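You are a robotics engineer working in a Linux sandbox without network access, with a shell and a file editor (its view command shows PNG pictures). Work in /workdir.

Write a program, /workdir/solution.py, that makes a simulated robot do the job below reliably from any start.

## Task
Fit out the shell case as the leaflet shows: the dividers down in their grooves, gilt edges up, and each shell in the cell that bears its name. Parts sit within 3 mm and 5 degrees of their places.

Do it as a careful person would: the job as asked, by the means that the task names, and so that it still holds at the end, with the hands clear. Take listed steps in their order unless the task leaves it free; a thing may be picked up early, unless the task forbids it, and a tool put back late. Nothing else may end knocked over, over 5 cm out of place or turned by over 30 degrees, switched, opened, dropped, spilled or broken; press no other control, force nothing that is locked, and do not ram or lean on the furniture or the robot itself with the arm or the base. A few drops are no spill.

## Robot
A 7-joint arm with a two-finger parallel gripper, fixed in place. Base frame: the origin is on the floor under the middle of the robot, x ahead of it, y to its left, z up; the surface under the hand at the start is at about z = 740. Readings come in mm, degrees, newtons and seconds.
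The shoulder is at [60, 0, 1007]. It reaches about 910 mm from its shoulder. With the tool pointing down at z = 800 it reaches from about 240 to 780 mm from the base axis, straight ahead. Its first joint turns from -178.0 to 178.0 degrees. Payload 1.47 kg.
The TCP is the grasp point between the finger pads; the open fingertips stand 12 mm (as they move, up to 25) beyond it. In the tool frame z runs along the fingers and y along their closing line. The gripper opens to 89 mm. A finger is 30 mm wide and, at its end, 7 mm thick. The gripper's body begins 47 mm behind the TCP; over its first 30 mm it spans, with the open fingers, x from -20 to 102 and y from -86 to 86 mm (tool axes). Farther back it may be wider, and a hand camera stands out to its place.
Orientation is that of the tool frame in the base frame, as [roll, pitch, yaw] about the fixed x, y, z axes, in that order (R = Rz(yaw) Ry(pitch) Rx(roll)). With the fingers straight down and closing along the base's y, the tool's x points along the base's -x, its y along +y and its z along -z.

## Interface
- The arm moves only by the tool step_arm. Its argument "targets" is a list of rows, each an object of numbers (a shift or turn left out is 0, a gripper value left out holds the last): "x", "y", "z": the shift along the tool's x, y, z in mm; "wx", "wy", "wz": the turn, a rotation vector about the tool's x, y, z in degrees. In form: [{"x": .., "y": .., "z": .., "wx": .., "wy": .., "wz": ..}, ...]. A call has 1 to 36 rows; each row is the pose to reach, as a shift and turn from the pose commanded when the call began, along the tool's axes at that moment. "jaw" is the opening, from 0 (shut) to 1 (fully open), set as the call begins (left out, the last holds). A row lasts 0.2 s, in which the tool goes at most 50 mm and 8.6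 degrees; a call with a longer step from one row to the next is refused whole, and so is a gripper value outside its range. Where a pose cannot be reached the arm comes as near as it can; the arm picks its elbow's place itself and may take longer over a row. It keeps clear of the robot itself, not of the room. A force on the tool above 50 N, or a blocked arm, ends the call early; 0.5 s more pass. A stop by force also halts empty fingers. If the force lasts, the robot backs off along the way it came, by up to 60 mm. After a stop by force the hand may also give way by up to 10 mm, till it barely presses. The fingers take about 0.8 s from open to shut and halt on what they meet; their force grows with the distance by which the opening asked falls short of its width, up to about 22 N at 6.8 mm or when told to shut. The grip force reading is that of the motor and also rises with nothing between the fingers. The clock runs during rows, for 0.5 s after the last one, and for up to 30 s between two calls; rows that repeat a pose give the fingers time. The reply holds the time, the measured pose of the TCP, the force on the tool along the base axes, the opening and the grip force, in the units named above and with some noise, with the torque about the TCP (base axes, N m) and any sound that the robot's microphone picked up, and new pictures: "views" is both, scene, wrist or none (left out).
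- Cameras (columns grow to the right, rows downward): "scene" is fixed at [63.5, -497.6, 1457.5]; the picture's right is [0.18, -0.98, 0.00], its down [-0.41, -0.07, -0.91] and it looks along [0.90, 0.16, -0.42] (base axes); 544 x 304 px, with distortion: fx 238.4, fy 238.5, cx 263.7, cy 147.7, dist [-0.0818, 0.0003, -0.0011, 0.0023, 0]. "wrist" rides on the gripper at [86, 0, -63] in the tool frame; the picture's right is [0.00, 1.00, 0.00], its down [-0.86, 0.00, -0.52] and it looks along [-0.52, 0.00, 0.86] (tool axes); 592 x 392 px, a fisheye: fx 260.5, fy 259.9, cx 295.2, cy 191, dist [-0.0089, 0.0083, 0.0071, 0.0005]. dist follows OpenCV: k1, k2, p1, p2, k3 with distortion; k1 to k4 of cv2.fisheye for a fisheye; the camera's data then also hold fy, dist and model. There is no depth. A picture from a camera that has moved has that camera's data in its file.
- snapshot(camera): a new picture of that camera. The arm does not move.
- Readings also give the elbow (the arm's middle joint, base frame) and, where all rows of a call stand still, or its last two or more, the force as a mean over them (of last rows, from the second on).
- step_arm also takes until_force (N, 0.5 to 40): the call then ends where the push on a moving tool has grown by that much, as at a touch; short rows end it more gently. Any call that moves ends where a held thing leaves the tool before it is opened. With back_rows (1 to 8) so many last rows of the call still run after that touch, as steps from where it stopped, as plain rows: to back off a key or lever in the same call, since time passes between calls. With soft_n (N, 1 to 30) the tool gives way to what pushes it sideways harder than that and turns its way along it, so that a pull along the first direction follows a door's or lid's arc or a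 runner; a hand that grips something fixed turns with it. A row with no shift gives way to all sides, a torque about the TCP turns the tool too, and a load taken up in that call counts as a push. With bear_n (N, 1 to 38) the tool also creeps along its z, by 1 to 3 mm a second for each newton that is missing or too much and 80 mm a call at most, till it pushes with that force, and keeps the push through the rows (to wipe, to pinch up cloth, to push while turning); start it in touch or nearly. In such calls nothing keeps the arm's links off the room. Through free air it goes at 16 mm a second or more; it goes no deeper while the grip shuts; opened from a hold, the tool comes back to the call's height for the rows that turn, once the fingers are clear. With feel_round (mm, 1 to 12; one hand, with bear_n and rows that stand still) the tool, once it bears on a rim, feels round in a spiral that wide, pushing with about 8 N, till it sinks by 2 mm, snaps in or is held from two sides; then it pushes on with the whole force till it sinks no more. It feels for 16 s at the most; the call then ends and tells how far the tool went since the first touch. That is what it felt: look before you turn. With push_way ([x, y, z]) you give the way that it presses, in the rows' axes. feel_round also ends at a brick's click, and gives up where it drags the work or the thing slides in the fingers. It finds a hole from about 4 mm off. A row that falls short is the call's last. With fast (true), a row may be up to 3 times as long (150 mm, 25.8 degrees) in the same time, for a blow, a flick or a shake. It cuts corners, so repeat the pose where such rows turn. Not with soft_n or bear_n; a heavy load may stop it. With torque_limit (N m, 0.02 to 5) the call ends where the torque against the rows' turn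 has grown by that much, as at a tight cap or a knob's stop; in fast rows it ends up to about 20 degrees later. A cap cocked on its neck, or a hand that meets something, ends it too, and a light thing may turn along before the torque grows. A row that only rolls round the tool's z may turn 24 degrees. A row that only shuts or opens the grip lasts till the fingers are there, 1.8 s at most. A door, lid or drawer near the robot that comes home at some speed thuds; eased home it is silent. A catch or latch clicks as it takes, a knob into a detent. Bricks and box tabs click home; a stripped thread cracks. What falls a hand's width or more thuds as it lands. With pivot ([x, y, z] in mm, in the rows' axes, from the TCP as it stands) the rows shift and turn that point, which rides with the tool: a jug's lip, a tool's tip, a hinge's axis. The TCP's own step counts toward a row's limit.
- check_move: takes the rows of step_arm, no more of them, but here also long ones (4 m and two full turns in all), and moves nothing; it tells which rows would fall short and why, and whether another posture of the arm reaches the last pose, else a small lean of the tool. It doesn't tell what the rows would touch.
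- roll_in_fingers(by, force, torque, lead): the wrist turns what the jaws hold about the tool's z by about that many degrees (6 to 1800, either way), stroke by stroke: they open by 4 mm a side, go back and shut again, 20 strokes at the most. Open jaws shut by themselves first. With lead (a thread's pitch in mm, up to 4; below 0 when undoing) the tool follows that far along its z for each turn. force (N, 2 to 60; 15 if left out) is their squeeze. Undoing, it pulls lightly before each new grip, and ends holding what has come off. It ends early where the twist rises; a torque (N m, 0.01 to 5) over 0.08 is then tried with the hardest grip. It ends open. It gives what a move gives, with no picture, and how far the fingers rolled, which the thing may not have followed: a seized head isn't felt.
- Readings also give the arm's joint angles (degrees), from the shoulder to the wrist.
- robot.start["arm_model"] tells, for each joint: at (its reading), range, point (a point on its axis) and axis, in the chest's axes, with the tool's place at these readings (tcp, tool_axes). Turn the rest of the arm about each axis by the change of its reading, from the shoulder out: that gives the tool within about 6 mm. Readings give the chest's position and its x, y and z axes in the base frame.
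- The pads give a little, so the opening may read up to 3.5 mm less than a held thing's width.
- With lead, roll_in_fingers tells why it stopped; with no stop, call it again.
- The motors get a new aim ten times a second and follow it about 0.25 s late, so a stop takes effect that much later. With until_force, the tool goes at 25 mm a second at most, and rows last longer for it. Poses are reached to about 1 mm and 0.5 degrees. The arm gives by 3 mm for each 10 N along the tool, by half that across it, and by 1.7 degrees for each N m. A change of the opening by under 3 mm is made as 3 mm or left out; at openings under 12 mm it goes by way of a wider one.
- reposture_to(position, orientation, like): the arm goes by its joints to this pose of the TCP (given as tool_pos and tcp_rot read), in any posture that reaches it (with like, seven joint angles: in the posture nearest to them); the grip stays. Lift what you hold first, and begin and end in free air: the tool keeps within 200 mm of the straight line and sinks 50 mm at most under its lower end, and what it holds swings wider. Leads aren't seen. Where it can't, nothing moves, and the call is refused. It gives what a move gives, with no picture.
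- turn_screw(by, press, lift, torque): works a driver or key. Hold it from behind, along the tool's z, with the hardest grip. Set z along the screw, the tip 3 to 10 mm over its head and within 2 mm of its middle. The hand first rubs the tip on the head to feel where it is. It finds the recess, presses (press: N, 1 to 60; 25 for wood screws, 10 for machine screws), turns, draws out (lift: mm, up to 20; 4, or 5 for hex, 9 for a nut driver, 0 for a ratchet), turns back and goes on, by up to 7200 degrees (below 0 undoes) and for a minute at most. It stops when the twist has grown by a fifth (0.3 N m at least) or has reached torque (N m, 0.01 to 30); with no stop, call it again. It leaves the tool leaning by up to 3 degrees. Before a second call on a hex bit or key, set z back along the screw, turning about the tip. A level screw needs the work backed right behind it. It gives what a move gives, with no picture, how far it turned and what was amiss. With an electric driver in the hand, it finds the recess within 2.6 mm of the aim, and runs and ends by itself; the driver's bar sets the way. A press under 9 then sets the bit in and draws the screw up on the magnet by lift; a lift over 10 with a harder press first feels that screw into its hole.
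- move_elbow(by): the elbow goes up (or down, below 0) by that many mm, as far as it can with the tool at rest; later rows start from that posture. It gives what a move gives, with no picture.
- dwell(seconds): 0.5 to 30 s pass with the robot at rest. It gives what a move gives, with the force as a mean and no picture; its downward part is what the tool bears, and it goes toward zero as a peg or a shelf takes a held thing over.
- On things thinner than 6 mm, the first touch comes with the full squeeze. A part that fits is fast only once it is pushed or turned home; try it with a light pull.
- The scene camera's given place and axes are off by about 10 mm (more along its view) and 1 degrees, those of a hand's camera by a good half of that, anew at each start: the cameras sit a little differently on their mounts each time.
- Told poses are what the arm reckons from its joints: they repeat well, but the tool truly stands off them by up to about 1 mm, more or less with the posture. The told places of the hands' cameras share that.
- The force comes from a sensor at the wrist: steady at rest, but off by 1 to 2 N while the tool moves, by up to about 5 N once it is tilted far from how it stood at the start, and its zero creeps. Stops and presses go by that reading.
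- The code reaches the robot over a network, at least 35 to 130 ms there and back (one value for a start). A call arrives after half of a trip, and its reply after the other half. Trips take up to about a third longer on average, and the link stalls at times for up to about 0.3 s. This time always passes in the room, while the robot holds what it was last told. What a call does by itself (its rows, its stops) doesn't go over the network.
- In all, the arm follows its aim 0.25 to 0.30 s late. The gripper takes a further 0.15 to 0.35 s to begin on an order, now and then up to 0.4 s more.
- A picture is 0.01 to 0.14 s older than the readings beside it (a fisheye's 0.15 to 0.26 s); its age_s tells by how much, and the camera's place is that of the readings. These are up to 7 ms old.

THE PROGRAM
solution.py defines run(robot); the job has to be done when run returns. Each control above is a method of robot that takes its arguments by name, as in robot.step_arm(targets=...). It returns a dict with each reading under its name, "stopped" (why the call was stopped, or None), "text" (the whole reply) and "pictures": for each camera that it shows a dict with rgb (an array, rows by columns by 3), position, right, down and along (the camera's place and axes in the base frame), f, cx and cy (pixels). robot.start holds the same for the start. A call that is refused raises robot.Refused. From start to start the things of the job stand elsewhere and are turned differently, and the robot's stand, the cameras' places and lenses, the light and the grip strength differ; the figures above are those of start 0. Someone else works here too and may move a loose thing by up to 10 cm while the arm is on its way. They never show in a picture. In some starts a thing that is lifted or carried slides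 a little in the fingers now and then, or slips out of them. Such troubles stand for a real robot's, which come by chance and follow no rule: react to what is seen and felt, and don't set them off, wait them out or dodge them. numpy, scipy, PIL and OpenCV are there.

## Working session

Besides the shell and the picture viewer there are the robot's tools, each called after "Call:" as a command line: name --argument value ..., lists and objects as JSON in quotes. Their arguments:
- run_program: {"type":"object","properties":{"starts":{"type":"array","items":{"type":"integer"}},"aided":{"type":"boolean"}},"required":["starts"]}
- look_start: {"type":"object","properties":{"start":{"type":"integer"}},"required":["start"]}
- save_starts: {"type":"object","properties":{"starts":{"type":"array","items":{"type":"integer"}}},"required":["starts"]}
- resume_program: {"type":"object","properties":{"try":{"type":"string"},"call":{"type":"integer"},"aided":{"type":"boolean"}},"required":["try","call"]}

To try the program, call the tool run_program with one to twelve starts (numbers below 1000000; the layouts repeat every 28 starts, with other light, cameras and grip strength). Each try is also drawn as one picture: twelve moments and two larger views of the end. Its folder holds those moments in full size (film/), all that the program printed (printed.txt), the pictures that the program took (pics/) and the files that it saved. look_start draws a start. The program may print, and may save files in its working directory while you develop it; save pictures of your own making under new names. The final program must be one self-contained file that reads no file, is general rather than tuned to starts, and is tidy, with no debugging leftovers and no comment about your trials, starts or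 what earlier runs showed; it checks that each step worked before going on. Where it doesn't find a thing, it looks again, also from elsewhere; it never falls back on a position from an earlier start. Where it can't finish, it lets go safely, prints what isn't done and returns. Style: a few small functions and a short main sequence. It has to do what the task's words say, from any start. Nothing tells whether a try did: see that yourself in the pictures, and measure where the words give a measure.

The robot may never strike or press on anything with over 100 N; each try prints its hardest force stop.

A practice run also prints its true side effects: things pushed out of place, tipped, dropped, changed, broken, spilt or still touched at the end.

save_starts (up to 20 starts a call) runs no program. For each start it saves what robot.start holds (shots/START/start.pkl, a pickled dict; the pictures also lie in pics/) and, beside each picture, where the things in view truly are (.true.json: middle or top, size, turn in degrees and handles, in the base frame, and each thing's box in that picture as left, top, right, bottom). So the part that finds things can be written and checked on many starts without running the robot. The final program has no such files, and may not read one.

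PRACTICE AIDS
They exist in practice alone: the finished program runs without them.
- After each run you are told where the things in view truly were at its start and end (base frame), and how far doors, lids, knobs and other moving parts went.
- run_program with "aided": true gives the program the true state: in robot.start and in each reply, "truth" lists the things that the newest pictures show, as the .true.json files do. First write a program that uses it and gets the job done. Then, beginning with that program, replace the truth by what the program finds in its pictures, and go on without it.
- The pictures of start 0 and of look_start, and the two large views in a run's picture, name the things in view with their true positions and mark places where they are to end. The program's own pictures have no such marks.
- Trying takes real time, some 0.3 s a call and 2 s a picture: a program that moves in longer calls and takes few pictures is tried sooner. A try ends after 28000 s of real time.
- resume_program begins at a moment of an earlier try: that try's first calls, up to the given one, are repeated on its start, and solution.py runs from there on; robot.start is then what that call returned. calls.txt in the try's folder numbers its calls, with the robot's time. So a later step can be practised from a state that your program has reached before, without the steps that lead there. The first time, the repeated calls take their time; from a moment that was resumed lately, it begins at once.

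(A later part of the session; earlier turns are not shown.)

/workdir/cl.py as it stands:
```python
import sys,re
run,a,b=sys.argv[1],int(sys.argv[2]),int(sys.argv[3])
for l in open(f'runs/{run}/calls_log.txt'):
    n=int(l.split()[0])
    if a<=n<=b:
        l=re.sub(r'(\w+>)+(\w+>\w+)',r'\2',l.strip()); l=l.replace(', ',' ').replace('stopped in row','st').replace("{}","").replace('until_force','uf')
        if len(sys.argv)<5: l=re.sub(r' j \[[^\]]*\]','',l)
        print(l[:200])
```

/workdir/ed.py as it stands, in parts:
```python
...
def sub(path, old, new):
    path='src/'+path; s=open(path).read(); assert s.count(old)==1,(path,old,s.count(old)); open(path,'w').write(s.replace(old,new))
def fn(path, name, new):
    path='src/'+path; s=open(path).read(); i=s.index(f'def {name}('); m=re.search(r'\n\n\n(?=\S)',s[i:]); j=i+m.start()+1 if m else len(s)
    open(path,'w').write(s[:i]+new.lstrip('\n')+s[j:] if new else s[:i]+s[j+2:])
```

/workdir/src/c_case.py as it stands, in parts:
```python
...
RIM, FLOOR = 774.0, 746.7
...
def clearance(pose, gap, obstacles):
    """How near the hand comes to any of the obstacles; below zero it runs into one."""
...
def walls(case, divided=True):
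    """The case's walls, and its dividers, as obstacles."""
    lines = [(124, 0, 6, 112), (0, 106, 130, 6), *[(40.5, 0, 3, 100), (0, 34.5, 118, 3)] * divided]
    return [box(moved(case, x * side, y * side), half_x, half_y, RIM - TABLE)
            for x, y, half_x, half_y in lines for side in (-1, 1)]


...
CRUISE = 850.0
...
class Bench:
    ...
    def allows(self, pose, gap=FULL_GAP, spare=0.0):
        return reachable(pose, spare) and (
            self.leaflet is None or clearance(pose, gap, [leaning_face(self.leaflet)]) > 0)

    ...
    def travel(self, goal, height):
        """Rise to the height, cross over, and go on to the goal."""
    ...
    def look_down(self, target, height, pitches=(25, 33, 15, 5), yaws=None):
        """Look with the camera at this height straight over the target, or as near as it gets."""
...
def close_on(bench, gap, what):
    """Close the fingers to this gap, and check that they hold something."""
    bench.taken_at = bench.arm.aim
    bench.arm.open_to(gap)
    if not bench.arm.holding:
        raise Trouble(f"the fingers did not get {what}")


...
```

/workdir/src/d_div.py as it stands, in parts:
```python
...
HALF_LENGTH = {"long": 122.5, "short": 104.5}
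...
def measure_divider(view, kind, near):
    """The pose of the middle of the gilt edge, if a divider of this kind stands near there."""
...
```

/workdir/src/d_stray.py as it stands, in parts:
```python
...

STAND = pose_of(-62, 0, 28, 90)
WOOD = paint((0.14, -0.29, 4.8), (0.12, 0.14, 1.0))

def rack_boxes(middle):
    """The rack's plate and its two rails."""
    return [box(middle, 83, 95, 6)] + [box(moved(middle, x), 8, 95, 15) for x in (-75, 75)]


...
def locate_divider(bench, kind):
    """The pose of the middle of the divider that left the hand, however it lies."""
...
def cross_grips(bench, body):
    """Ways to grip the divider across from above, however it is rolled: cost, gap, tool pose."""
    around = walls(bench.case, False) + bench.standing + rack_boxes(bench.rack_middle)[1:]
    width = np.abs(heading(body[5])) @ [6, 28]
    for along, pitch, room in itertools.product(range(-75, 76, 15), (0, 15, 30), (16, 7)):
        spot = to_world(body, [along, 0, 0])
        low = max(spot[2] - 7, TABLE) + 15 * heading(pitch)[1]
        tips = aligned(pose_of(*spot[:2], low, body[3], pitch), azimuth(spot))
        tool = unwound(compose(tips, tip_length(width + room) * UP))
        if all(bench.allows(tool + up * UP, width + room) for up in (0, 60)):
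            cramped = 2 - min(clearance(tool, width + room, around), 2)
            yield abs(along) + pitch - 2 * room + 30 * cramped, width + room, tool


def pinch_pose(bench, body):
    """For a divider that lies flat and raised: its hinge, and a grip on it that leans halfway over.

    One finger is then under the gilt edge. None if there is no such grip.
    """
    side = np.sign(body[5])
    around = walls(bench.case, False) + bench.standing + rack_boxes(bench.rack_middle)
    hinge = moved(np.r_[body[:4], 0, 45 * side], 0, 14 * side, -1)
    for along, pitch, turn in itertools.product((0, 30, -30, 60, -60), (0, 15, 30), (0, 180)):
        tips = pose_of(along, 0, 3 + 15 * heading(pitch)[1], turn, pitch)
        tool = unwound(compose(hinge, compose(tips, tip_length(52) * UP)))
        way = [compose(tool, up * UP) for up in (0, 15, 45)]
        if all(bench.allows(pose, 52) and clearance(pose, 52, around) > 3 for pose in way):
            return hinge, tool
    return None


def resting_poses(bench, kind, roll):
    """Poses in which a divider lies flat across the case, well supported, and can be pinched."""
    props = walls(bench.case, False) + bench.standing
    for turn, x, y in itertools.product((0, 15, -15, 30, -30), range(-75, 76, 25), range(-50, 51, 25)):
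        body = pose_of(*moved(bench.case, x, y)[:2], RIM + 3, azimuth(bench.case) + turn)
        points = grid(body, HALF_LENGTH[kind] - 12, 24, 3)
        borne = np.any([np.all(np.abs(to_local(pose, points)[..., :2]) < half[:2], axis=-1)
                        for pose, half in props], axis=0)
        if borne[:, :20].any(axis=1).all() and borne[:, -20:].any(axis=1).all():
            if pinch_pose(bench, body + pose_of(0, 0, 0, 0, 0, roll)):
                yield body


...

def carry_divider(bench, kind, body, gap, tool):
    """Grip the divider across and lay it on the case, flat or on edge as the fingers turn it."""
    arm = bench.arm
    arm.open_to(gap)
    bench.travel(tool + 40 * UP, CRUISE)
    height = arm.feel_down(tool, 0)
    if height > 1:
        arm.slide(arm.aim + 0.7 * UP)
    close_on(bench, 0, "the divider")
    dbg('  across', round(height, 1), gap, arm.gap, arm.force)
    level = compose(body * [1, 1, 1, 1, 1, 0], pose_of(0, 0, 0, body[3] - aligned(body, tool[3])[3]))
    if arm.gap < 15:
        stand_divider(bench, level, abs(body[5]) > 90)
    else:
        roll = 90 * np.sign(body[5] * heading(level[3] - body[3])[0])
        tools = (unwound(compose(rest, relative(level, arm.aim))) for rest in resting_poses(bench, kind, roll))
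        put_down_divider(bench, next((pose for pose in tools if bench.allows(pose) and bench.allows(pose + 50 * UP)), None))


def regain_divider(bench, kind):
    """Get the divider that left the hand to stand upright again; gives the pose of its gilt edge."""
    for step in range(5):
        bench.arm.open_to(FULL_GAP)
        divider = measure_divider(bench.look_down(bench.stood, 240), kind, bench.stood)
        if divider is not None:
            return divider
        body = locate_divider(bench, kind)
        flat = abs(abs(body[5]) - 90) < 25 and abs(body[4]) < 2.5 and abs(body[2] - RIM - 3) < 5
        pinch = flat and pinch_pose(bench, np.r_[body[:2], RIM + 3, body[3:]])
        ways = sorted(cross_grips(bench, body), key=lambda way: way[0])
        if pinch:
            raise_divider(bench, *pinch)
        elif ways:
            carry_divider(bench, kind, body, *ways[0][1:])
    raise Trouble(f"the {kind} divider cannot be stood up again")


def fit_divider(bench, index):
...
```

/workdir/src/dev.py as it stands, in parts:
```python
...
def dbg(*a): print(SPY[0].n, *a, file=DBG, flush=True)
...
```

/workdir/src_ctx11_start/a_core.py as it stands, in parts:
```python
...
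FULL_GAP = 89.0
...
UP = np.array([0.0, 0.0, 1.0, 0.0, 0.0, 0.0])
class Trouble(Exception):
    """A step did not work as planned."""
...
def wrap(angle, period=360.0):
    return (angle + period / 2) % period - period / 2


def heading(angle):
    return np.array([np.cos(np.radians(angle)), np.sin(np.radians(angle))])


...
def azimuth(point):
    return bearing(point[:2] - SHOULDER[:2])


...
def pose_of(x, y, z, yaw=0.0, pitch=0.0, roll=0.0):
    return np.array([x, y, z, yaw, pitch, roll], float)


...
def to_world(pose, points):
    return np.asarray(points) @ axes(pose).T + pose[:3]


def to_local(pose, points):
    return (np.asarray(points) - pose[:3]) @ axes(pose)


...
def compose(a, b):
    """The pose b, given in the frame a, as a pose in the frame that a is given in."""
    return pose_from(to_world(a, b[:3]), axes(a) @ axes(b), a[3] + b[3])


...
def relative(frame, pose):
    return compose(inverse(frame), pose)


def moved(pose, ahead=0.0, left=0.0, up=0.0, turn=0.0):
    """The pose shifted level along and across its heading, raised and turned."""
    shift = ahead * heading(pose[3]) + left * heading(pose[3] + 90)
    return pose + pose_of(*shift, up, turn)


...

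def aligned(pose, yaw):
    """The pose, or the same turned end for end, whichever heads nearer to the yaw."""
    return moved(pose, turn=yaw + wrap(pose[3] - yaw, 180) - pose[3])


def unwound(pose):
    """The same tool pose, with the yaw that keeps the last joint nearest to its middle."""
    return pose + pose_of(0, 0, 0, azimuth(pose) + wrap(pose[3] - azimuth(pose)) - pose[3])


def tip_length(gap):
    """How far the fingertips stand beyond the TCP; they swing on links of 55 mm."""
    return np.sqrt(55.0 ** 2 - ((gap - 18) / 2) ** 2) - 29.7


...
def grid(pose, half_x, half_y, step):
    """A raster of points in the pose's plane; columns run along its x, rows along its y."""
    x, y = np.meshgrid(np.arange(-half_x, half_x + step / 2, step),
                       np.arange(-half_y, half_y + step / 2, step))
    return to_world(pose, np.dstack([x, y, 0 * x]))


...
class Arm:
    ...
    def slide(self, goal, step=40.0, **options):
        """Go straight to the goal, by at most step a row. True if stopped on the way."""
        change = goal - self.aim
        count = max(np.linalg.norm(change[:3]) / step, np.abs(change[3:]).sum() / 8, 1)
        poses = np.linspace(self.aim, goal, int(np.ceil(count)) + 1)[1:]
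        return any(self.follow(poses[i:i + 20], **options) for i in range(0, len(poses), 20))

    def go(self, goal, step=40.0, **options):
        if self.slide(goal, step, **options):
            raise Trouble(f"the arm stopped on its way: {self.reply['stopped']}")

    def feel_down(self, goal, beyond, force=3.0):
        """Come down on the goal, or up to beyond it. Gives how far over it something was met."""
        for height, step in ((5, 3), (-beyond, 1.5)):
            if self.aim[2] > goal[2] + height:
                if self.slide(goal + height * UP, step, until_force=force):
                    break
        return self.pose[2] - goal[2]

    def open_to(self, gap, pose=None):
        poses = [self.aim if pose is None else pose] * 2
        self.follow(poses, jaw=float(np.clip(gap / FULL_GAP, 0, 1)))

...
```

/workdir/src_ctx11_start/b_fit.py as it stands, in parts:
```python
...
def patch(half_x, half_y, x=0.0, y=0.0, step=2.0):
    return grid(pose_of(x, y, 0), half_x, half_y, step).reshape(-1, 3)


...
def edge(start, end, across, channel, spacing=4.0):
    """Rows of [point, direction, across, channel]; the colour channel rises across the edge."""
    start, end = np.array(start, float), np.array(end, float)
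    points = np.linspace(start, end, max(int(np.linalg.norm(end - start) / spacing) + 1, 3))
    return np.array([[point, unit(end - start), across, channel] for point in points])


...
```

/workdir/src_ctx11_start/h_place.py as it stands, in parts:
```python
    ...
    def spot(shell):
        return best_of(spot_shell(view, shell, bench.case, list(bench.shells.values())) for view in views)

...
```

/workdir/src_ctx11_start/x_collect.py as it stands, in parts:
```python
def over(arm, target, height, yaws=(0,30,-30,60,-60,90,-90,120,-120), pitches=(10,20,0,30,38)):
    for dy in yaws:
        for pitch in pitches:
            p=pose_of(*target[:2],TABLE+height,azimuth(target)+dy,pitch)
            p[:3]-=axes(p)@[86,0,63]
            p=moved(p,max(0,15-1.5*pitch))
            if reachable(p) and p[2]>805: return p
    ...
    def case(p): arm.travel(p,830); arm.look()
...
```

Call:
run_program --starts '[11,1,8,3]' --aided true

```text
start 11: the program ran to its end; ended at 472 s after 269 calls; force stops 0; side effects: none; picture: runs/043_start11/film.png
truly, at the start (base frame, mm): shell case middle [552.0, 139.0, 757.0], turned -89.0 degrees; long divider middle [538.0, 483.0, 760.0], turned -12.0 degrees; long divider middle [528.0, 436.0, 760.0], turned -12.0 degrees; short divider middle [519.0, 389.0, 760.0], turned -12.0 degrees; short divider middle [509.0, 342.0, 760.0], turned -12.0 degrees; small scallop shell middle [403.0, -186.0, 747.0], turned -81.0 degrees; small whelk shell middle [744.0, 248.0, 753.0], turned -128.0 degrees; small cockle shell middle [724.0, 37.0, 750.0], turned -146.0 degrees; small cowrie shell middle [517.0, -72.0, 750.0], turned 28.0 degrees; small red starfish middle [623.0, -137.0, 747.0], turned -140.0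 degrees; small moon snail shell middle [593.0, -254.0, 750.0], turned 92.0 degrees; small turret shell middle [739.0, -38.0, 749.0], turned 13.0 degrees; small urchin shell middle [744.0, -134.0, 751.0], turned 132.0 degrees; small olive shell middle [375.0, 177.0, 750.0], turned 15.0 degrees; divider block middle [523.0, 413.0, 747.0], turned -12.0 degrees
truly, at the end (base frame, mm): shell case middle [552.0, 139.0, 757.0], turned -89.0 degrees; long divider middle [554.0, 198.0, 777.0], turned 23.0 degrees; long divider middle [528.0, 436.0, 760.0], turned -12.0 degrees; short divider middle [519.0, 389.0, 760.0], turned -12.0 degrees; short divider middle [509.0, 342.0, 760.0], turned -12.0 degrees; small scallop shell middle [403.0, -186.0, 747.0], turned -81.0 degrees; small cockle shell middle [724.0, 37.0, 750.0], turned -146.0 degrees; small cowrie shell middle [517.0, -72.0, 750.0], turned 28.0 degrees; small red starfish middle [623.0, -137.0, 747.0], turned -140.0 degrees; small moon snail shell middle [593.0, -254.0, 750.0], turned 92.0 degrees; small turret shell middle [739.0, -38.0, 749.0], turned 13.0 degrees; small urchin shell middle [744.0, -134.0, 751.0], turned 132.0 degrees; small olive shell middle [375.0, 177.0, 750.0], turned 15.0 degrees; divider block middle [523.0, 413.0, 747.0], turned -12.0 degrees; shell case leaflet middle [896.0, 168.0, 873.0], turned -88.0 degrees
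FAILED the fingers did not get the divider

start 1: the program ran to its end; ended at 848 s after 471 calls; force stops 0; side effects: none; picture: runs/043_start1/film.png
truly, at the start (base frame, mm): shell case middle [568.0, 157.0, 757.0], turned 173.0 degrees; long divider middle [578.0, 493.0, 760.0], turned 4.0 degrees; long divider middle [582.0, 445.0, 760.0], turned 4.0 degrees; short divider middle [586.0, 397.0, 760.0], turned 4.0 degrees; short divider middle [589.0, 349.0, 760.0], turned 4.0 degrees; small scallop shell middle [540.0, -251.0, 747.0], turned -96.0 degrees; small whelk shell middle [715.0, -43.0, 753.0], turned 41.0 degrees; small cockle shell middle [380.0, -157.0, 750.0], turned -125.0 degrees; small cowrie shell middle [316.0, -18.0, 750.0], turned 74.0 degrees; small red starfish middle [756.0, 55.0, 747.0], turned 7.0 degrees; small moon snail shell middle [637.0, -19.0, 750.0], turned 155.0 degrees; small turret shell middle [642.0, -120.0, 749.0], turned 61.0 degrees; small urchin shell middle [319.0, 72.0, 751.0], turned 147.0 degrees; small olive shell middle [444.0, -80.0, 750.0], turned -148.0 degrees
truly, at the end (base frame, mm): shell case middle [568.0, 157.0, 757.0], turned 173.0 degrees; long divider middle [572.0, 384.0, 758.0], turned 4.0 degrees; long divider middle [582.0, 463.0, 760.0], turned 4.0 degrees; short divider middle [585.0, 415.0, 760.0], turned 4.0 degrees; short divider middle [628.0, 135.0, 775.0], turned 83.0 degrees; small scallop shell middle [540.0, -251.0, 747.0], turned -96.0 degrees; small whelk shell middle [715.0, -43.0, 753.0], turned 41.0 degrees; small cockle shell middle [380.0, -157.0, 750.0], turned -125.0 degrees; small cowrie shell middle [316.0, -18.0, 750.0], turned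 74.0 degrees; small red starfish middle [756.0, 55.0, 747.0], turned 7.0 degrees; small moon snail shell middle [637.0, -19.0, 750.0], turned 155.0 degrees; small turret shell middle [642.0, -120.0, 749.0], turned 61.0 degrees; small urchin shell middle [319.0, 72.0, 751.0], turned 147.0 degrees; small olive shell middle [444.0, -80.0, 750.0], turned -148.0 degrees; shell case leaflet middle [906.0, 158.0, 873.0], turned -87.0 degrees; divider block middle [584.0, 437.0, 747.0], turned 4.0 degrees
FAILED the long divider cannot be stood up again

start 8: the program ran to its end; ended at 954 s after 551 calls; force stops 0; side effects: none; picture: runs/043_start8/film.png
truly, at the start (base frame, mm): shell case middle [430.0, 340.0, 757.0], turned -90.0 degrees; long divider middle [460.0, 663.0, 760.0], turned -4.0 degrees; long divider middle [456.0, 615.0, 760.0], turned -4.0 degrees; short divider middle [453.0, 567.0, 760.0], turned -4.0 degrees; short divider middle [449.0, 519.0, 760.0], turned -4.0 degrees; small scallop shell middle [458.0, 95.0, 747.0], turned -31.0 degrees; small whelk shell middle [760.0, 67.0, 753.0], turned -169.0 degrees; small cockle shell middle [436.0, -62.0, 750.0], turned 135.0 degrees; small cowrie shell middle [364.0, 51.0, 750.0], turned -122.0 degrees; small red starfish middle [634.0, -53.0, 747.0], turned -98.0 degrees; small moon snail shell middle [627.0, 51.0, 750.0], turned 130.0 degrees; small turret shell middle [604.0, 320.0, 749.0], turned -3.0 degrees; small urchin shell middle [670.0, 128.0, 751.0], turned 171.0 degrees; small olive shell middle [661.0, 229.0, 750.0], turned -146.0 degrees; divider block middle [455.0, 591.0, 747.0], turned -4.0 degrees
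truly, at the end (base frame, mm): shell case middle [429.0, 340.0, 757.0], turned -90.0 degrees; long divider middle [464.0, 340.0, 760.0], turned 90.0 degrees; long divider middle [395.0, 340.0, 760.0], turned 90.0 degrees; short divider middle [430.0, 300.0, 760.0], turned 0.0 degrees; short divider middle [429.0, 381.0, 760.0], turned 0.0 degrees; small scallop shell middle [458.0, 95.0, 747.0], turned -31.0 degrees; small whelk shell middle [760.0, 67.0, 753.0], turned -169.0 degrees; small cockle shell middle [436.0, -62.0, 750.0], turned 135.0 degrees; small cowrie shell middle [364.0, 51.0, 750.0], turned -122.0 degrees; small red starfish middle [634.0, -53.0, 747.0], turned -98.0 degrees; small moon snail shell middle [627.0, 51.0, 750.0], turned 130.0 degrees; small turret shell middle [604.0, 320.0, 749.0], turned -3.0 degrees; small urchin shell middle [670.0, 128.0, 751.0], turned 171.0 degrees; small olive shell middle [661.0, 229.0, 750.0], turned -146.0 degrees; divider block middle [456.0, 597.0, 747.0], turned -5.0 degrees

start 3: the program ran to its end; ended at 1025 s after 584 calls; force stops 0; side effects: sc strip3 is still touched; picture: runs/043_start3/film.png
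truly, at the start (base frame, mm): shell case middle [388.0, 73.0, 757.0], turned 94.0 degrees; long divider middle [676.0, 465.0, 760.0], turned -6.0 degrees; long divider middle [671.0, 418.0, 760.0], turned -6.0 degrees; short divider middle [666.0, 370.0, 760.0], turned -6.0 degrees; short divider middle [661.0, 322.0, 760.0], turned -6.0 degrees; small scallop shell middle [584.0, -152.0, 747.0], turned -13.0 degrees; small whelk shell middle [731.0, -47.0, 753.0], turned -115.0 degrees; small cockle shell middle [650.0, -41.0, 750.0], turned 86.0 degrees; small cowrie shell middle [366.0, -133.0, 750.0], turned -11.0 degrees; small red starfish middle [677.0, 69.0, 747.0], turned 119.0 degrees; small moon snail shell middle [448.0, -138.0, 750.0], turned -94.0 degrees; small turret shell middle [678.0, -151.0, 749.0], turned 151.0 degrees; small urchin shell middle [574.0, 78.0, 751.0], turned -41.0 degrees; small olive shell middle [597.0, -271.0, 750.0], turned 42.0 degrees
truly, at the end (base frame, mm): shell case middle [388.0, 73.0, 757.0], turned 94.0 degrees; long divider middle [354.0, 71.0, 760.0], turned 94.0 degrees; long divider middle [423.0, 76.0, 760.0], turned 94.0 degrees; short divider middle [386.0, 114.0, 760.0], turned 4.0 degrees; short divider middle [442.0, 107.0, 786.0], turned 2.0 degrees; small whelk shell middle [731.0, -47.0, 753.0], turned -115.0 degrees; small cockle shell middle [650.0, -41.0, 750.0], turned 86.0 degrees; small cowrie shell middle [366.0, -133.0, 750.0], turned -11.0 degrees; small red starfish middle [677.0, 69.0, 747.0], turned 119.0 degrees; small moon snail shell middle [448.0, -138.0, 750.0], turned -94.0 degrees; small urchin shell middle [574.0, 78.0, 751.0], turned -41.0 degrees; divider block middle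 [668.0, 394.0, 747.0], turned -6.0 degrees; shell case leaflet middle [892.0, 123.0, 873.0], turned -87.0 degrees
FAILED there is no place to put the divider down
```

```bash
cd /workdir && for s in 11 1 8 3; do echo == $s; grep -v "TILT\|held \|lower ()\|pressed" runs/043_start$s/dbg.txt | cut -c1-150; done
```

```text
== 11
56 LOST 85.0 attempt>fit_divider [532.3 484.6 829.9 -11.4  25.   -0.2] gap 0.0
82   stray 2.5 [538.4 494.1 756.6 169.3   0.   74.6]
82    true [539.0, 494.0, 758.0] -11.0 90 [755.0, 761.0] err [-0.7 -0.  -1.4] 0.3
89   across -0.3 44.587006864737894 28.1 [-0.1 -0.5  0. ]
95   put down -2.0 27.8 [-0.1 -0.5 -0.2]
122   stray 8.8 [549.2 215.  776.4  15.8  -0.  -75.2]
122    true [549.0, 214.0, 777.0] 16.0 90 [774.0, 780.0] err [ 0.4  1.  -0.6] -0.2
130 TROUBLE the fingers did not get the divider
161   stray 9.34 [552.3 198.8 776.7  23.5   0.1 -77.4]
161    true [553.0, 199.0, 777.0] 23.0 90 [774.0, 780.0] err [-0.7  0.1 -0.3] 0.5
171   pinched 5.9 [0.3 0.  1. ]
176   put down 8.9 5.9 [-0.4 -0.5  0. ]
195 DROPPED long 0.48
195 TROUBLE dropped
224   stray 7.46 [562.5 181.6 759.6  46.8   6.8 -64. ]
224    true [562.0, 180.0, 764.0] 47.0 85 [746.0, 783.0] err [ 1.5  0.8 -4.4] -0.2
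230   across 0.3 43.799592274691506 28.1 [ 0.  -0.2 -0.3]
236   put down -1.7 28.1 [-0.1 -0.5  0.6]
260   stray 8.04 [549.4 214.3 776.2  16.   -0.  -77. ]
260    true [549.0, 214.0, 777.0] 16.0 90 [774.0, 780.0] err [ 0.5  0.2 -0.8] -0.0
268 TROUBLE the fingers did not get the divider
== 1
60 DROPPED long 0.35
60 TROUBLE dropped
86   stray 1.73 [575.2 366.  755.4   5.1  -0.8  74.8]
86    true [573.0, 365.0, 758.0] 4.0 90 [755.0, 761.0] err [ 2.3  0.8 -2.6] 1.1
93 TROUBLE the fingers did not get the divider
117   stray 2.5 [575.8 366.4 755.2   4.1   0.1  37.4]
117    true [573.0, 369.0, 758.0] 4.0 90 [755.0, 761.0] err [ 2.6 -2.8 -2.8] 0.1
124   across 18.3 37.76549719528299 5.9 [ 1.2 -1.8  0.7]
129   put down -8.1 5.9 [ 0.7 -2.1  3.2]
156   stray 11.39 [634.2 176.3 776.1  82.4   8.8  -3.8]
156    true [572.0, 384.0, 758.0] 4.0 90 [755.0, 761.0] err [  47.6 -211.5   18.1] 78.4
162   across -0.9 23.852666073549436 5.9 [ 0.5 -0.2  0.1]
168   put down -4.3 5.9 [ 0.5 -0.3  0.2]
192   stray 10.92 [628.5 136.7 774.1  82.8  -8.7  -3. ]
192    true [572.0, 384.0, 758.0] 4.0 90 [755.0, 761.0] err [  39.1 -250.6   16.1] 78.8
198   across 0.3 23.449454100471513 5.9 [ 0.2 -0.1  0. ]
204   put down -0.6 5.9 [ 0.2 -0.3  0.6]
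228   stray 11.16 [631.7 165.1 786.8  82.6   0.2  -0.2]
228    true [572.0, 384.0, 758.0] 4.0 90 [755.0, 761.0] err [  44.3 -222.5   28.8] 78.6
234   across 0.1 22.120459807799367 5.9 [-0.2 -0.1  0. ]
240   put down -8.3 5.9 [-0.1  0.4  2.9]
264   stray 10.97 [628.7 139.7 772.7  82.5  -9.3  -2.8]
264    true [572.0, 384.0, 758.0] 4.0 90 [755.0, 761.0] err [  39.5 -247.6   14.7] 78.5
270   across -0.6 23.379180491574253 5.9 [-0.3  0.   0.4]
276   put down -4.1 5.9 [ 0.2 -0.5 -0.5]
278 TROUBLE the long divider cannot be stood up again
309   stray 11.18 [627.7 134.9 774.1  82.4  -8.7  -2.1]
309    true [572.0, 384.0, 758.0] 4.0 90 [755.0, 761.0] err [  38.2 -252.3   16.1] 78.4
315   across -0.3 23.014154200865285 5.9 [ 0.2 -0.3  0.4]
321   put down -2.2 5.9 [-0.2  0.8 -0.3]
345   stray 11.8 [632.8 168.9 775.5  82.7   8.2  -3.4]
345    true [572.0, 384.0, 758.0] 4.0 90 [755.0, 761.0] err [  45.7 -218.8   17.5] 78.7
351   across -0.0 23.639451737632328 5.9 [ 0.  -0.2 -0.2]
357   put down -4.4 5.9 [ 0.3 -0.2 -0.3]
381   stray 11.01 [628.9 134.5 774.   82.5  -9.2  -2.8]
381    true [572.0, 384.0, 758.0] 4.0 90 [755.0, 761.0] err [  39.4 -252.8   16. ] 78.5
387   across -0.1 23.348992143482217 5.9 [ 0.  -0.1  0. ]
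393   put down -0.7 5.9 [ 0.  -0.3 -0.1]
417   stray 10.92 [628.2 139.6 786.6  82.6   0.1  -0.6]
417    true [572.0, 384.0, 758.0] 4.0 90 [755.0, 761.0] err [  39.  -247.7   28.6] 78.6
423   across -1.0 22.298596595790848 5.9 [ 0.  -0.1 -0.5]
429   put down -8.4 5.9 [-0.9 -1.   2.7]
456   stray 11.49 [633.1 171.1 775.8  82.4   8.4  -3.7]
456    true [572.0, 384.0, 758.0] 4.0 90 [755.0, 761.0] err [  46.1 -216.7   17.8] 78.4
462   across 0.0 23.802294602178826 5.9 [-0.2  0.  -0.5]
468   put down -6.0 5.9 [ 0.  -0.1 -0.6]
470 TROUBLE the long divider cannot be stood up again
== 8
60 DROPPED long 0.6
60 TROUBLE dropped
88   stray 6.58 [ 480.4  460.3  773.6   54.5   -0.5 -103.9]
88    true [479.0, 460.0, 777.0] 55.0 91 [772.0, 782.0] err [ 1.1 -0.9 -3.4] -0.5
97 TROUBLE the fingers did not get the divider
121   stray 8.21 [493.8 443.2 770.3  46.7  12.4 102.4]
121    true [495.0, 445.0, 773.0] 47.0 100 [746.0, 801.0] err [-2.1 -0.3 -2.7] -0.3
127   across -1.1 44.63527082648852 28.1 [-0.1  0.2  0.1]
133   put down -2.7 28.1 [0.6 0.4 1.8]
160   stray 10.02 [381.6 417.5 776.5  42.9  -0.1  77.2]
160    true [381.0, 416.0, 777.0] 43.0 90 [774.0, 780.0] err [ 1.5  0.7 -0.5] -0.1
168   pinched 6.0 [0.6 1.8 4.1]
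173   put down 9.7 6.0 [ 0.1 -0.1  0.5]
208 SEATED 0
230 DROPPED long 0.96
230 TROUBLE dropped
261   stray 13.17 [400.2 357.6 774.4  83.7   7.3  -0.1]
261    true [400.0, 357.0, 775.0] 84.0 7 [746.0, 804.0] err [ 0.6 -0.1 -0.6] -0.3
267   across 0.2 22.039756598862848 6.0 [-0.2 -0.2 -0.2]
273   put down -0.6 6.0 [0.6 0.1 0.8]
313 SEATED 1
335 DROPPED short 0.55
335 TROUBLE dropped
363   stray 10.17 [439.1 394.6 777.2 178.1   0.2 -80.3]
363    true [440.0, 394.0, 777.0] -2.0 90 [774.0, 780.0] err [-0.9  0.5  0.2] 0.1
371   pinched 6.0 [-0.3 -0.7  2.7]
376   put down 8.5 6.0 [ 0.6 -0.3  0.7]
414 SEATED 2
438 DROPPED short 0.23
438 TROUBLE dropped
466   stray 13.18 [446.1 488.6 754.2 176.8   0.1 -14.9]
466    true [446.0, 485.0, 754.0] -3.0 0 [740.0, 768.0] err [-0.1  3.6  0.2] -0.2
473 TROUBLE the fingers did not get the divider
501   stray 9.76 [447.1 497.5 747.5 175.7   0.2  -0.4]
501    true [446.0, 489.0, 751.0] -4.0 43 [739.0, 763.0] err [ 0.5  8.5 -3.5] -0.3
508   across 10.8 22.20452485417229 8.4 [-0.9 -2.7  7.1]
514   put down 0.7 6.0 [-0.1 -0.4  0.8]
536   lower [0.  0.6 0.  0. ] 27.0 [-1.3, -2.5, 0.2] [0.23, -0.15, 0.18]
539   lower [-0.  -0.6 -0.  -0. ] 0.3 [-1.6, -1.5, 0.3] [0.2, -0.19, 0.1]
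551 SEATED 3
== 3
73 DROPPED long 0.73
73 TROUBLE dropped
103   stray 8.38 [456.8 164.7 767.3  68.   10.  102.7]
103    true [455.0, 165.0, 771.0] 68.0 91 [746.0, 797.0] err [ 0.4 -1.8 -3.7] -0.0
109   across -0.4 44.633807401583965 27.7 [-0.2 -0.5 -0.5]
115   put down -4.2 27.7 [-0.5 -0.3  0.8]
136   stray 10.1 [392.1  23.1 776.1  12.5  -0.1  76.7]
136    true [391.0, 23.0, 777.0] 13.0 90 [774.0, 780.0] err [ 1.1 -0.2 -0.9] -0.5
144   pinched 5.9 [-0.3  1.   4. ]
149   put down 10.1 5.9 [ 0.  -0.3  0. ]
184 SEATED 0
208 DROPPED long 0.33
208 TROUBLE dropped
240   stray 5.56 [605.2 292.9 754.7  31.6   3.  108.9]
240    true [602.0, 292.0, 767.0] 32.0 103 [740.0, 795.0] err [  3.2  -1.  -12.3] -0.4
246   across 0.3 44.43667817344502 28.0 [-0.7 -0.2  0.1]
252   put down 1.1 28.0 [-0.6 -0.4 -0.2]
274   stray 10.65 [438.6  30.1 776.7  13.   -0.2  78. ]
274    true [439.0, 30.0, 777.0] 13.0 90 [774.0, 780.0] err [-0.3  0.2 -0.3] -0.0
282   pinched 5.9 [-1.   0.2  2.7]
287   put down 8.7 5.9 [-0.5 -0.4 -0.2]
321 SEATED 1
343 DROPPED short 0.48
343 TROUBLE dropped
374   stray 14.73 [518.9 236.4 753.5 179.    0.1  -3. ]
374    true [518.0, 236.0, 754.0] -1.0 0 [740.0, 768.0] err [ 0.8  0.4 -0.5] -0.0
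381   across -0.1 23.468166916619836 5.9 [-0.2 -1.  -0.2]
387   put down -0.6 5.9 [ 0.2 -0.8 -0.2]
410   lower [0.  0.6 0.  0. ] 27.7 [0.1, -0.8, -0.3] [0.06, 0.04, 0.03]
412   lower [-0.  -0.6 -0.  -0. ] 26.9 [-0.7, -0.2, -0.7] [0.0, -0.02, 0.0]
414   lower [0.7 0.  0.  0. ] 28.0 [-0.5, -0.9, -0.2] [0.12, -0.07, 0.03]
416   lower [-0.7 -0.  -0.  -0. ] 26.9 [-0.3, -1.4, -0.5] [0.06, -0.04, 0.05]
418   lower [0.  0.4 0.  0.3] 28.2 [0.0, -1.0, -0.4] [0.09, -0.01, 0.0]
420   lower [-0.  -0.4 -0.  -0.3] 27.6 [-0.1, -1.0, -0.5] [0.08, 0.05, -0.01]
422   lower [ 0.   0.4  0.  -0.3] 28.4 [-0.2, -0.8, -0.4] [0.02, -0.04, -0.03]
424   lower [-0.  -0.4 -0.   0.3] 27.6 [-0.3, -1.1, 0.6] [0.09, -0.06, 0.0]
426   lower [0.  1.3 0.  0. ] 28.5 [-0.3, -0.8, 1.0] [0.09, -0.12, 0.01]
428   push 13.7
429   lower [-0.  -1.3 -0.  -0. ] 0.5 [-1.4, -1.1, 3.9] [0.08, 0.14, 0.0]
441 SEATED 2
463 DROPPED short 0.85
463 TROUBLE dropped
491   stray 9.02 [444.3  71.4 776.7   2.1   0.   78.6]
491    true [444.0, 71.0, 777.0] 2.0 90 [774.0, 780.0] err [ 0.4  0.4 -0.3] 0.1
500   pinched 5.9 [-0.5 -0.5  1.9]
500 TROUBLE there is no place to put the divider down
532   stray 9.31 [443.6  80.5 777.    2.4   0.2  78.8]
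532    true [444.0, 80.0, 777.0] 2.0 90 [774.0, 780.0] err [-0.4  0.5 -0. ] 0.4
541   pinched 5.9 [-0.8 -0.4  1.7]
541 TROUBLE there is no place to put the divider down
572   stray 8.84 [443.   90.2 776.9   1.9  -0.1  78.7]
572    true [443.0, 90.0, 777.0] 2.0 90 [774.0, 780.0] err [-0.   0.2 -0.1] -0.1
581   pinched 5.9 [-0.4 -0.7  1.3]
581 TROUBLE there is no place to put the divider down
```

```bash
cd /workdir && python cl.py 043_start11 123 131; echo; python cl.py 043_start11 163 172; echo;  python cl.py 043_start8 89 98; grep -h "held\|lower ()" runs/043_start{3,8}/dbg.txt | grep -v LOST | cut -c1-90
```

```text
123 208.1 raise_divider>open_to [490.3 221.2 909.7 173.7 4.9 -0.1] e [0.1 -0.2 -0.0 -0.1] F [0.1 -0.4 -0.5] [0.06 0.0 -0.01] g 52.2 0.0 {'jaw': 0.5842696629213483}
124 212.9 raise_divider>travel [483.4 230.7 882.6 52.2 1.0 -34.8] e [-0.2 0.1 0.4 -0.0] F [0.0 0.0 -0.8] [-0.03 -0.04 -0.01] g 52.2 0.0 
125 214.7 raise_divider>travel [481.2 232.7 873.7 15.6 -0.1 -45.1] e [-0.5 -0.6 -0.3 -0.2] F [0.0 0.8 -1.5] [-0.2 -0.03 -0.03] g 52.2 0.1 
126 215.7 raise_divider>travel [481.4 232.9 826.0 15.7 -0.1 -45.2] e [-0.3 -0.4 0.1 -0.1] F [0.1 1.0 -1.6] [-0.23 -0.04 -0.04] g 52.2 0.0 
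127 219.3 regain_divider>raise_divider [490.6 202.4 794.2 15.7 -0.1 -45.1] e [0.3 -0.3 0.1 -0.1] F [0.1 0.7 -1.4] [-0.19 -0.03 -0.02] g 52.2 0.1 {'uf': 5}
128 220.9 raise_divider>open_to [490.6 202.3 794.2 15.7 -0.1 -45.1] e [0.3 -0.4 0.1 -0.1] F [0.1 0.7 -1.6] [-0.19 -0.02 -0.03] g 15.9 0.2 {'jaw': 0.1797752808988764}
129 222.3 regain_divider>raise_divider [490.9 202.2 802.2 15.7 -0.1 -45.1] e [0.6 -0.5 0.1 -0.1] F [-0.3 0.8 -1.7] [-0.22 -0.07 0.0] g 15.9 0.1 
130 223.7 close_on>open_to [490.9 202.2 802.2 15.7 -0.1 -45.1] e [0.6 -0.5 0.1 -0.1] F [-0.3 0.7 -1.7] [-0.22 -0.08 0.01] g 0.0 22.6 {'jaw': 0.0}
131 224.5 let_go>withdraw [490.1 202.5 813.9 15.7 -0.1 -45.1] e [-0.2 -0.2 -0.1 -0.1] F [0.1 0.7 -1.8] [-0.23 -0.04 -0.03] g 0.0 22.6 

163 283.0 raise_divider>travel [457.6 222.0 910.4 175.0 5.1 -0.2] e [0.1 0.2 0.6 -0.1] F [-0.1 -0.2 -0.2] [0.04 -0.04 -0.01] g 52.2 0.1 
164 287.6 raise_divider>travel [540.5 239.8 882.5 58.4 1.0 -34.6] e [0.3 0.3 0.2 -0.1] F [-0.4 0.2 -0.7] [-0.04 -0.07 -0.01] g 52.2 0.0 
165 289.4 raise_divider>travel [565.4 245.6 873.7 23.3 -0.2 -45.0] e [0.4 0.7 -0.3 -0.2] F [-0.2 0.8 -1.7] [-0.21 -0.07 -0.04] g 52.2 0.0 
166 290.2 raise_divider>travel [538.4 231.7 874.0 23.5 -0.1 -45.1] e [0.4 -0.1 0.0 0.0] F [-0.2 0.8 -1.1] [-0.16 -0.05 -0.03] g 52.2 0.0 
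167 291.2 raise_divider>travel [538.5 232.3 826.7 23.4 -0.1 -45.1] e [0.5 0.5 0.8 -0.1] F [-0.4 0.8 -1.2] [-0.17 -0.09 -0.01] g 52.2 0.1 
168 295.1 regain_divider>raise_divider [551.3 202.8 793.6 23.4 -0.2 -45.0] e [0.6 0.2 -0.5 -0.1] F [-0.3 1.0 -1.4] [-0.21 -0.09 -0.03] g 52.2 0.1 {'uf': 5}
169 296.7 raise_divider>open_to [551.3 202.9 793.7 23.4 -0.2 -45.0] e [0.6 0.3 -0.4 -0.1] F [-0.3 1.0 -1.6] [-0.22 -0.08 -0.03] g 15.9 0.2 {'jaw': 0.1797752808988764}
170 298.1 regain_divider>raise_divider [550.7 202.6 801.7 23.4 -0.2 -45.0] e [-0.0 0.0 -0.4 -0.1] F [-0.3 1.0 -1.6] [-0.22 -0.08 -0.02] g 15.9 0.1 
171 299.7 close_on>open_to [551.2 202.5 802.9 23.4 -0.1 -45.2] e [0.5 -0.1 0.8 -0.1] F [0.3 0.0 1.0] [-0.33 -0.14 -0.04] g 5.9 26.9 {'jaw': 0.0}
172 300.9 stand_divider>put_down_divider [550.6 203.2 817.3 23.4 -0.2 -45.0] e [-0.1 0.6 0.2 -0.1] F [-0.4 0.8 -1.8] [-0.21 -0.09 -0.01] g 5.9 27.2 

89 151.2 raise_divider>open_to [401.6 393.8 909.9 195.9 5.0 0.0] e [0.2 0.0 0.1 0.0] F [0.3 0.1 0.3] [-0.02 0.05 0.01] g 51.6 0.0 {'jaw': 0.5842696629213483}
90 153.1 raise_divider>travel [453.0 460.6 918.6 165.8 0.4 -12.0] e [0.6 0.2 -0.1 -0.3] F [-0.3 0.1 -0.4] [-0.01 -0.06 0.0] g 51.6 0.0 
91 156.1 raise_divider>travel [476.3 503.3 916.5 106.5 -0.0 -36.7] e [0.4 0.5 0.0 -0.0] F [-2.5 -1.9 -0.1] [0.23 -0.3 0.1] g 51.6 0.0 
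92 158.4 raise_divider>travel [450.3 477.8 874.5 76.4 20.6 -49.0] e [0.5 0.3 0.5 -0.3] F [-3.4 -3.5 0.3] [0.32 -0.26 0.39] g 51.6 0.0 
93 159.4 raise_divider>travel [450.2 478.2 825.3 76.5 20.6 -49.1] e [0.4 0.7 0.5 -0.2] F [-3.0 -3.3 0.8] [0.29 -0.19 0.37] g 51.6 0.0 
94 163.1 regain_divider>raise_divider [485.7 479.7 796.5 76.5 20.5 -49.0] e [0.4 -0.1 -0.8 -0.2] F [-3.4 -3.2 0.3] [0.29 -0.27 0.35] g 51.6 0.1 {'uf': 5}
95 164.5 raise_divider>open_to [485.7 479.8 796.7 76.5 20.5 -49.0] e [0.4 0.0 -0.6 -0.2] F [-3.2 -3.2 0.6] [0.29 -0.22 0.35] g 15.6 0.1 {'jaw': 0.1797752808988764}
96 166.0 regain_divider>raise_divider [485.6 479.7 804.8 76.5 20.5 -49.0] e [0.3 -0.1 -0.5 -0.2] F [-2.9 -3.4 0.7] [0.31 -0.17 0.38] g 15.6 0.0 
97 167.4 close_on>open_to [485.6 479.7 804.8 76.5 20.5 -49.0] e [0.3 -0.1 -0.5 -0.2] F [-3.1 -3.5 0.5] [0.32 -0.22 0.39] g 0.0 23.3 {'jaw': 0.0}
98 168.3 let_go>withdraw [485.6 479.4 813.4 76.5 20.5 -49.0] e [0.3 -0.4 -0.6 -0.2] F [-3.2 -3.2 0.3] [0.3 -0.27 0.37] g 0.0 22.8 
166 held [ 0.1  0.3  0.  -0.1  0.  -0. ] 5.9
170   lower () -0.1 [-0.4, -0.4, 0.1] [0.0, -0.07, 0.01]
305 held [ 0.5  0.3  0.  -0.1 -0.   0. ] 5.9
309   lower () 0.0 [-0.6, -0.2, 0.2] [-0.01, -0.09, -0.01]
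405 held [-0.2  0.3  0.  -0.2 -0.   0. ] 5.9
408   lower () 27.3 [-0.4, -0.6, 0.2] [0.02, -0.01, 0.03]
192 held [ 0.2 -0.1 -0.   0.1 -0.   0. ] 6.0
196   lower () -0.6 [-0.4, -0.3, 1.0] [0.1, -0.05, 0.02]
293 held [ 0.2 -0.  -0.   0.  -0.  -0. ] 6.0
297   lower () 0.3 [0.1, 0.0, 0.0] [0.06, 0.01, 0.01]
394 held [-0.4 -0.1  0.  -0.  -0.  -0. ] 6.0
398   lower () -0.2 [-1.7, -1.5, 0.4] [0.22, -0.23, 0.09]
531 held [ 0.4 -0.1 -0.  -0.  -0.  -0. ] 6.0
534   lower () 26.0 [-1.4, -2.2, 0.6] [0.26, -0.14, 0.15]
```

```bash
cd /workdir && python - <<'E'
from ed import *
sub('d_stray.py','STAND = pose_of(-62, 0, 28, 90)\n','')
sub('d_stray.py','''(0, 15, 30), (16, 7)):''','''(0, 15, 30), (24, 16, 7)):''')
sub('d_stray.py','''abs(along) + pitch - 2 * room + 30 * cramped''','''abs(along) + pitch - 3 * room + 30 * cramped''')
fn('d_stray.py','pinch_pose','''
def pinch_pose(bench, body):
    """For a divider that lies flat and raised: its hinge, and a grip on it that leans halfway over.

    One finger is then under the gilt edge. None if there is no such grip.
    """
    side = np.sign(body[5])
    around = walls(bench.case, False) + bench.standing + rack_boxes(bench.rack_middle)
    hinge = moved(np.r_[body[:4], 0, 48 * side], 0, 14 * side, -1)
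    for pitch, turn in itertools.product((0, 15), (0, 180)):
        tool = unwound(compose(hinge, compose(pose_of(0, 0, 2, turn, pitch), tip_length(52) * UP)))
        way = [compose(tool, up * UP) for up in (0, 15, 45)]
        if all(bench.allows(pose, 52) and clearance(pose, 52, around) > 3 for pose in way):
            return hinge, tool
    return None
''')
fn('d_stray.py','resting_poses','''
def resting_poses(bench, kind):
    """Poses on top of the case in which a divider is well supported, in no fixed order."""
    props = walls(bench.case, False) + bench.standing
    places = np.random.permutation(patch(72, 60, step=12))
    for turn, place in itertools.product((0, 15, -15, 30, -30), places):
        rest = pose_of(*to_world(bench.case, place), azimuth(bench.case) + turn)
        points = grid(rest, HALF_LENGTH[kind] - 12, 24, 3)
        borne = np.any([np.all(np.abs(to_local(pose, points)[..., :2]) < half[:2], axis=-1)
                        for pose, half in props], axis=0)
        if borne[:, :18].any(axis=1).all() and borne[:, -18:].any(axis=1).all():
            yield rest
''')
fn('d_stray.py','put_down_divider','''
def lay_on_case(bench, kind, body, roll):
    """Lay the held divider, whose middle has this pose, across the case with this roll."""
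    arm, grip = bench.arm, relative(body, bench.arm.aim)
    for rest in resting_poses(bench, kind):
        goal = rest + pose_of(0, 0, np.abs(heading(roll)) @ [14, 3], 0, 0, roll)
        tool = unwound(compose(goal, grip))
        if all(bench.allows(tool + up * UP) for up in (0, 50)) and (
                abs(roll) < 80 or pinch_pose(bench, goal)):
            break
    else:
        raise Trouble(f"there is no place to lay the {kind} divider")
    arm.go(arm.aim + 15 * UP, 5)
    bench.travel(tool + 25 * UP, RIM + 70)
    height = arm.feel_down(tool, 10, 4)
    dbg('  put down', round(height, 1), arm.gap, arm.force)
    bench.left_at, bench.stood = goal, rest + 28 * UP
    arm.open_to(arm.gap + 10)
    arm.go(arm.aim + 35 * UP, 10)
''')
fn('d_stray.py','stand_divider','')
fn('d_stray.py','raise_divider','''
def raise_divider(bench, kind, hinge, tool):
    """Tip the flat divider up into the closing fingers, and stand it across the case."""
    arm = bench.arm
    arm.open_to(52)
    bench.travel(compose(tool, 45 * UP), RIM + 100)
    arm.go(tool, 3, until_force=5)
    arm.open_to(16)
    arm.go(tool + 8 * UP, 2)
    close_on(bench, 0, f"the {kind} divider")
    dbg('  pinched', arm.gap, arm.force)
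    lay_on_case(bench, kind, facing(compose(hinge, 14 * UP), tool), 0)
''')
fn('d_stray.py','carry_divider','''
def carry_divider(bench, kind, body, gap, tool):
    """Grip the divider across and lay it on the case, flat or on edge as the fingers turn it.

    One that they turn gilt edge down is let go at a slant, so that it falls flat.
    """
    arm = bench.arm
    arm.open_to(gap)
    bench.travel(tool + 40 * UP, CRUISE)
    height = arm.feel_down(tool, 0)
    dbg('  across', round(height, 1), round(gap), arm.force)
    if height > 12:
        raise Trouble(f"the fingers came down on something by the {kind} divider")
    arm.slide(arm.aim + 0.7 * (height > 1) * UP)
    close_on(bench, 0, f"the {kind} divider")
    dbg('  got', arm.gap, arm.force)
    body = facing(body, tool)
    roll = 90 * np.sign(body[5]) if arm.gap > 15 else 0
    lay_on_case(bench, kind, np.r_[body[:5], roll], roll or 30 * (abs(body[5]) > 90))
''')
fn('d_stray.py','regain_divider','''
def regain_divider(bench, kind):
    """Get the divider that left the hand to stand upright again; gives the pose of its gilt edge."""
    for _ in range(6):
        bench.arm.open_to(FULL_GAP)
        divider = measure_divider(bench.look_down(bench.stood, 240), kind, bench.stood)
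        if divider is not None:
            return divider
        body = locate_divider(bench, kind)
        flat = abs(abs(body[5]) - 90) < 25 and abs(body[4]) < 1 and abs(body[2] - RIM - 2) < 3
        pinch = flat and pinch_pose(bench, np.r_[body[:2], RIM + 3, body[3:]])
        ways = sorted(cross_grips(bench, body), key=lambda way: way[0])
        if pinch:
            raise_divider(bench, kind, *pinch)
        elif ways:
            carry_divider(bench, kind, body, *ways[0][1:])
    raise Trouble(f"the {kind} divider cannot be stood up again")
''')
# aligned turns about the pose's own z
fn('a_core.py','aligned','''
def aligned(pose, yaw):
    """The pose, or the same turned end for end, whichever heads nearer to the yaw."""
    turn = yaw + wrap(pose[3] - yaw, 180) - pose[3]
    return moved(pose, turn=turn) * np.r_[1, 1, 1, 1, [heading(turn)[0]] * 2]
''')
s=open('src/d_stray.py').read()
s=s.replace("facing(compose(hinge, 14 * UP), tool)","aligned(compose(hinge, 14 * UP), tool[3])").replace("facing(body, tool)","aligned(body, tool[3])")
s=s.replace("tips = aligned(pose_of(*spot[:2], low, body[3], pitch), azimuth(spot))","tips = pose_of(*spot[:2], low, aligned(body, azimuth(spot))[3], pitch)")
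open('src/d_stray.py','w').write(s)
E
grep -n "aligned(" src/[a-w]_*.py | cut -c1-170; ./build.sh src/x_dropdiv.py
```

```text
src/a_core.py:101:def aligned(pose, yaw):
src/c_case.py:246:        bench.move_case(aligned(bench.seek("the case", spot_case, bench.case, [view]), bench.case[3]))
src/d_div.py:121:    pose = compose(aligned(divider, pose[3]), grip)
src/d_div.py:190:        pose = compose(aligned(compose(bench.case, groove), pose[3]), inverse(held))
src/d_stray.py:102:        tips = pose_of(*spot[:2], low, aligned(body, azimuth(spot))[3], pitch)
src/d_stray.py:168:    lay_on_case(bench, kind, aligned(compose(hinge, 14 * UP), tool[3]), 0)
src/d_stray.py:186:    body = aligned(body, tool[3])
src/g_fallen.py:14:        frame = moved(pose_of(*middle[:2], 0, aligned(bench.case, azimuth(middle))[3] + turn), ahead)
src/g_fallen.py:254:    axis = aligned(pose_of(*middle, bearing(np.linalg.svd(cover - middle, False)[2][0])), bench.roll_axis)
```

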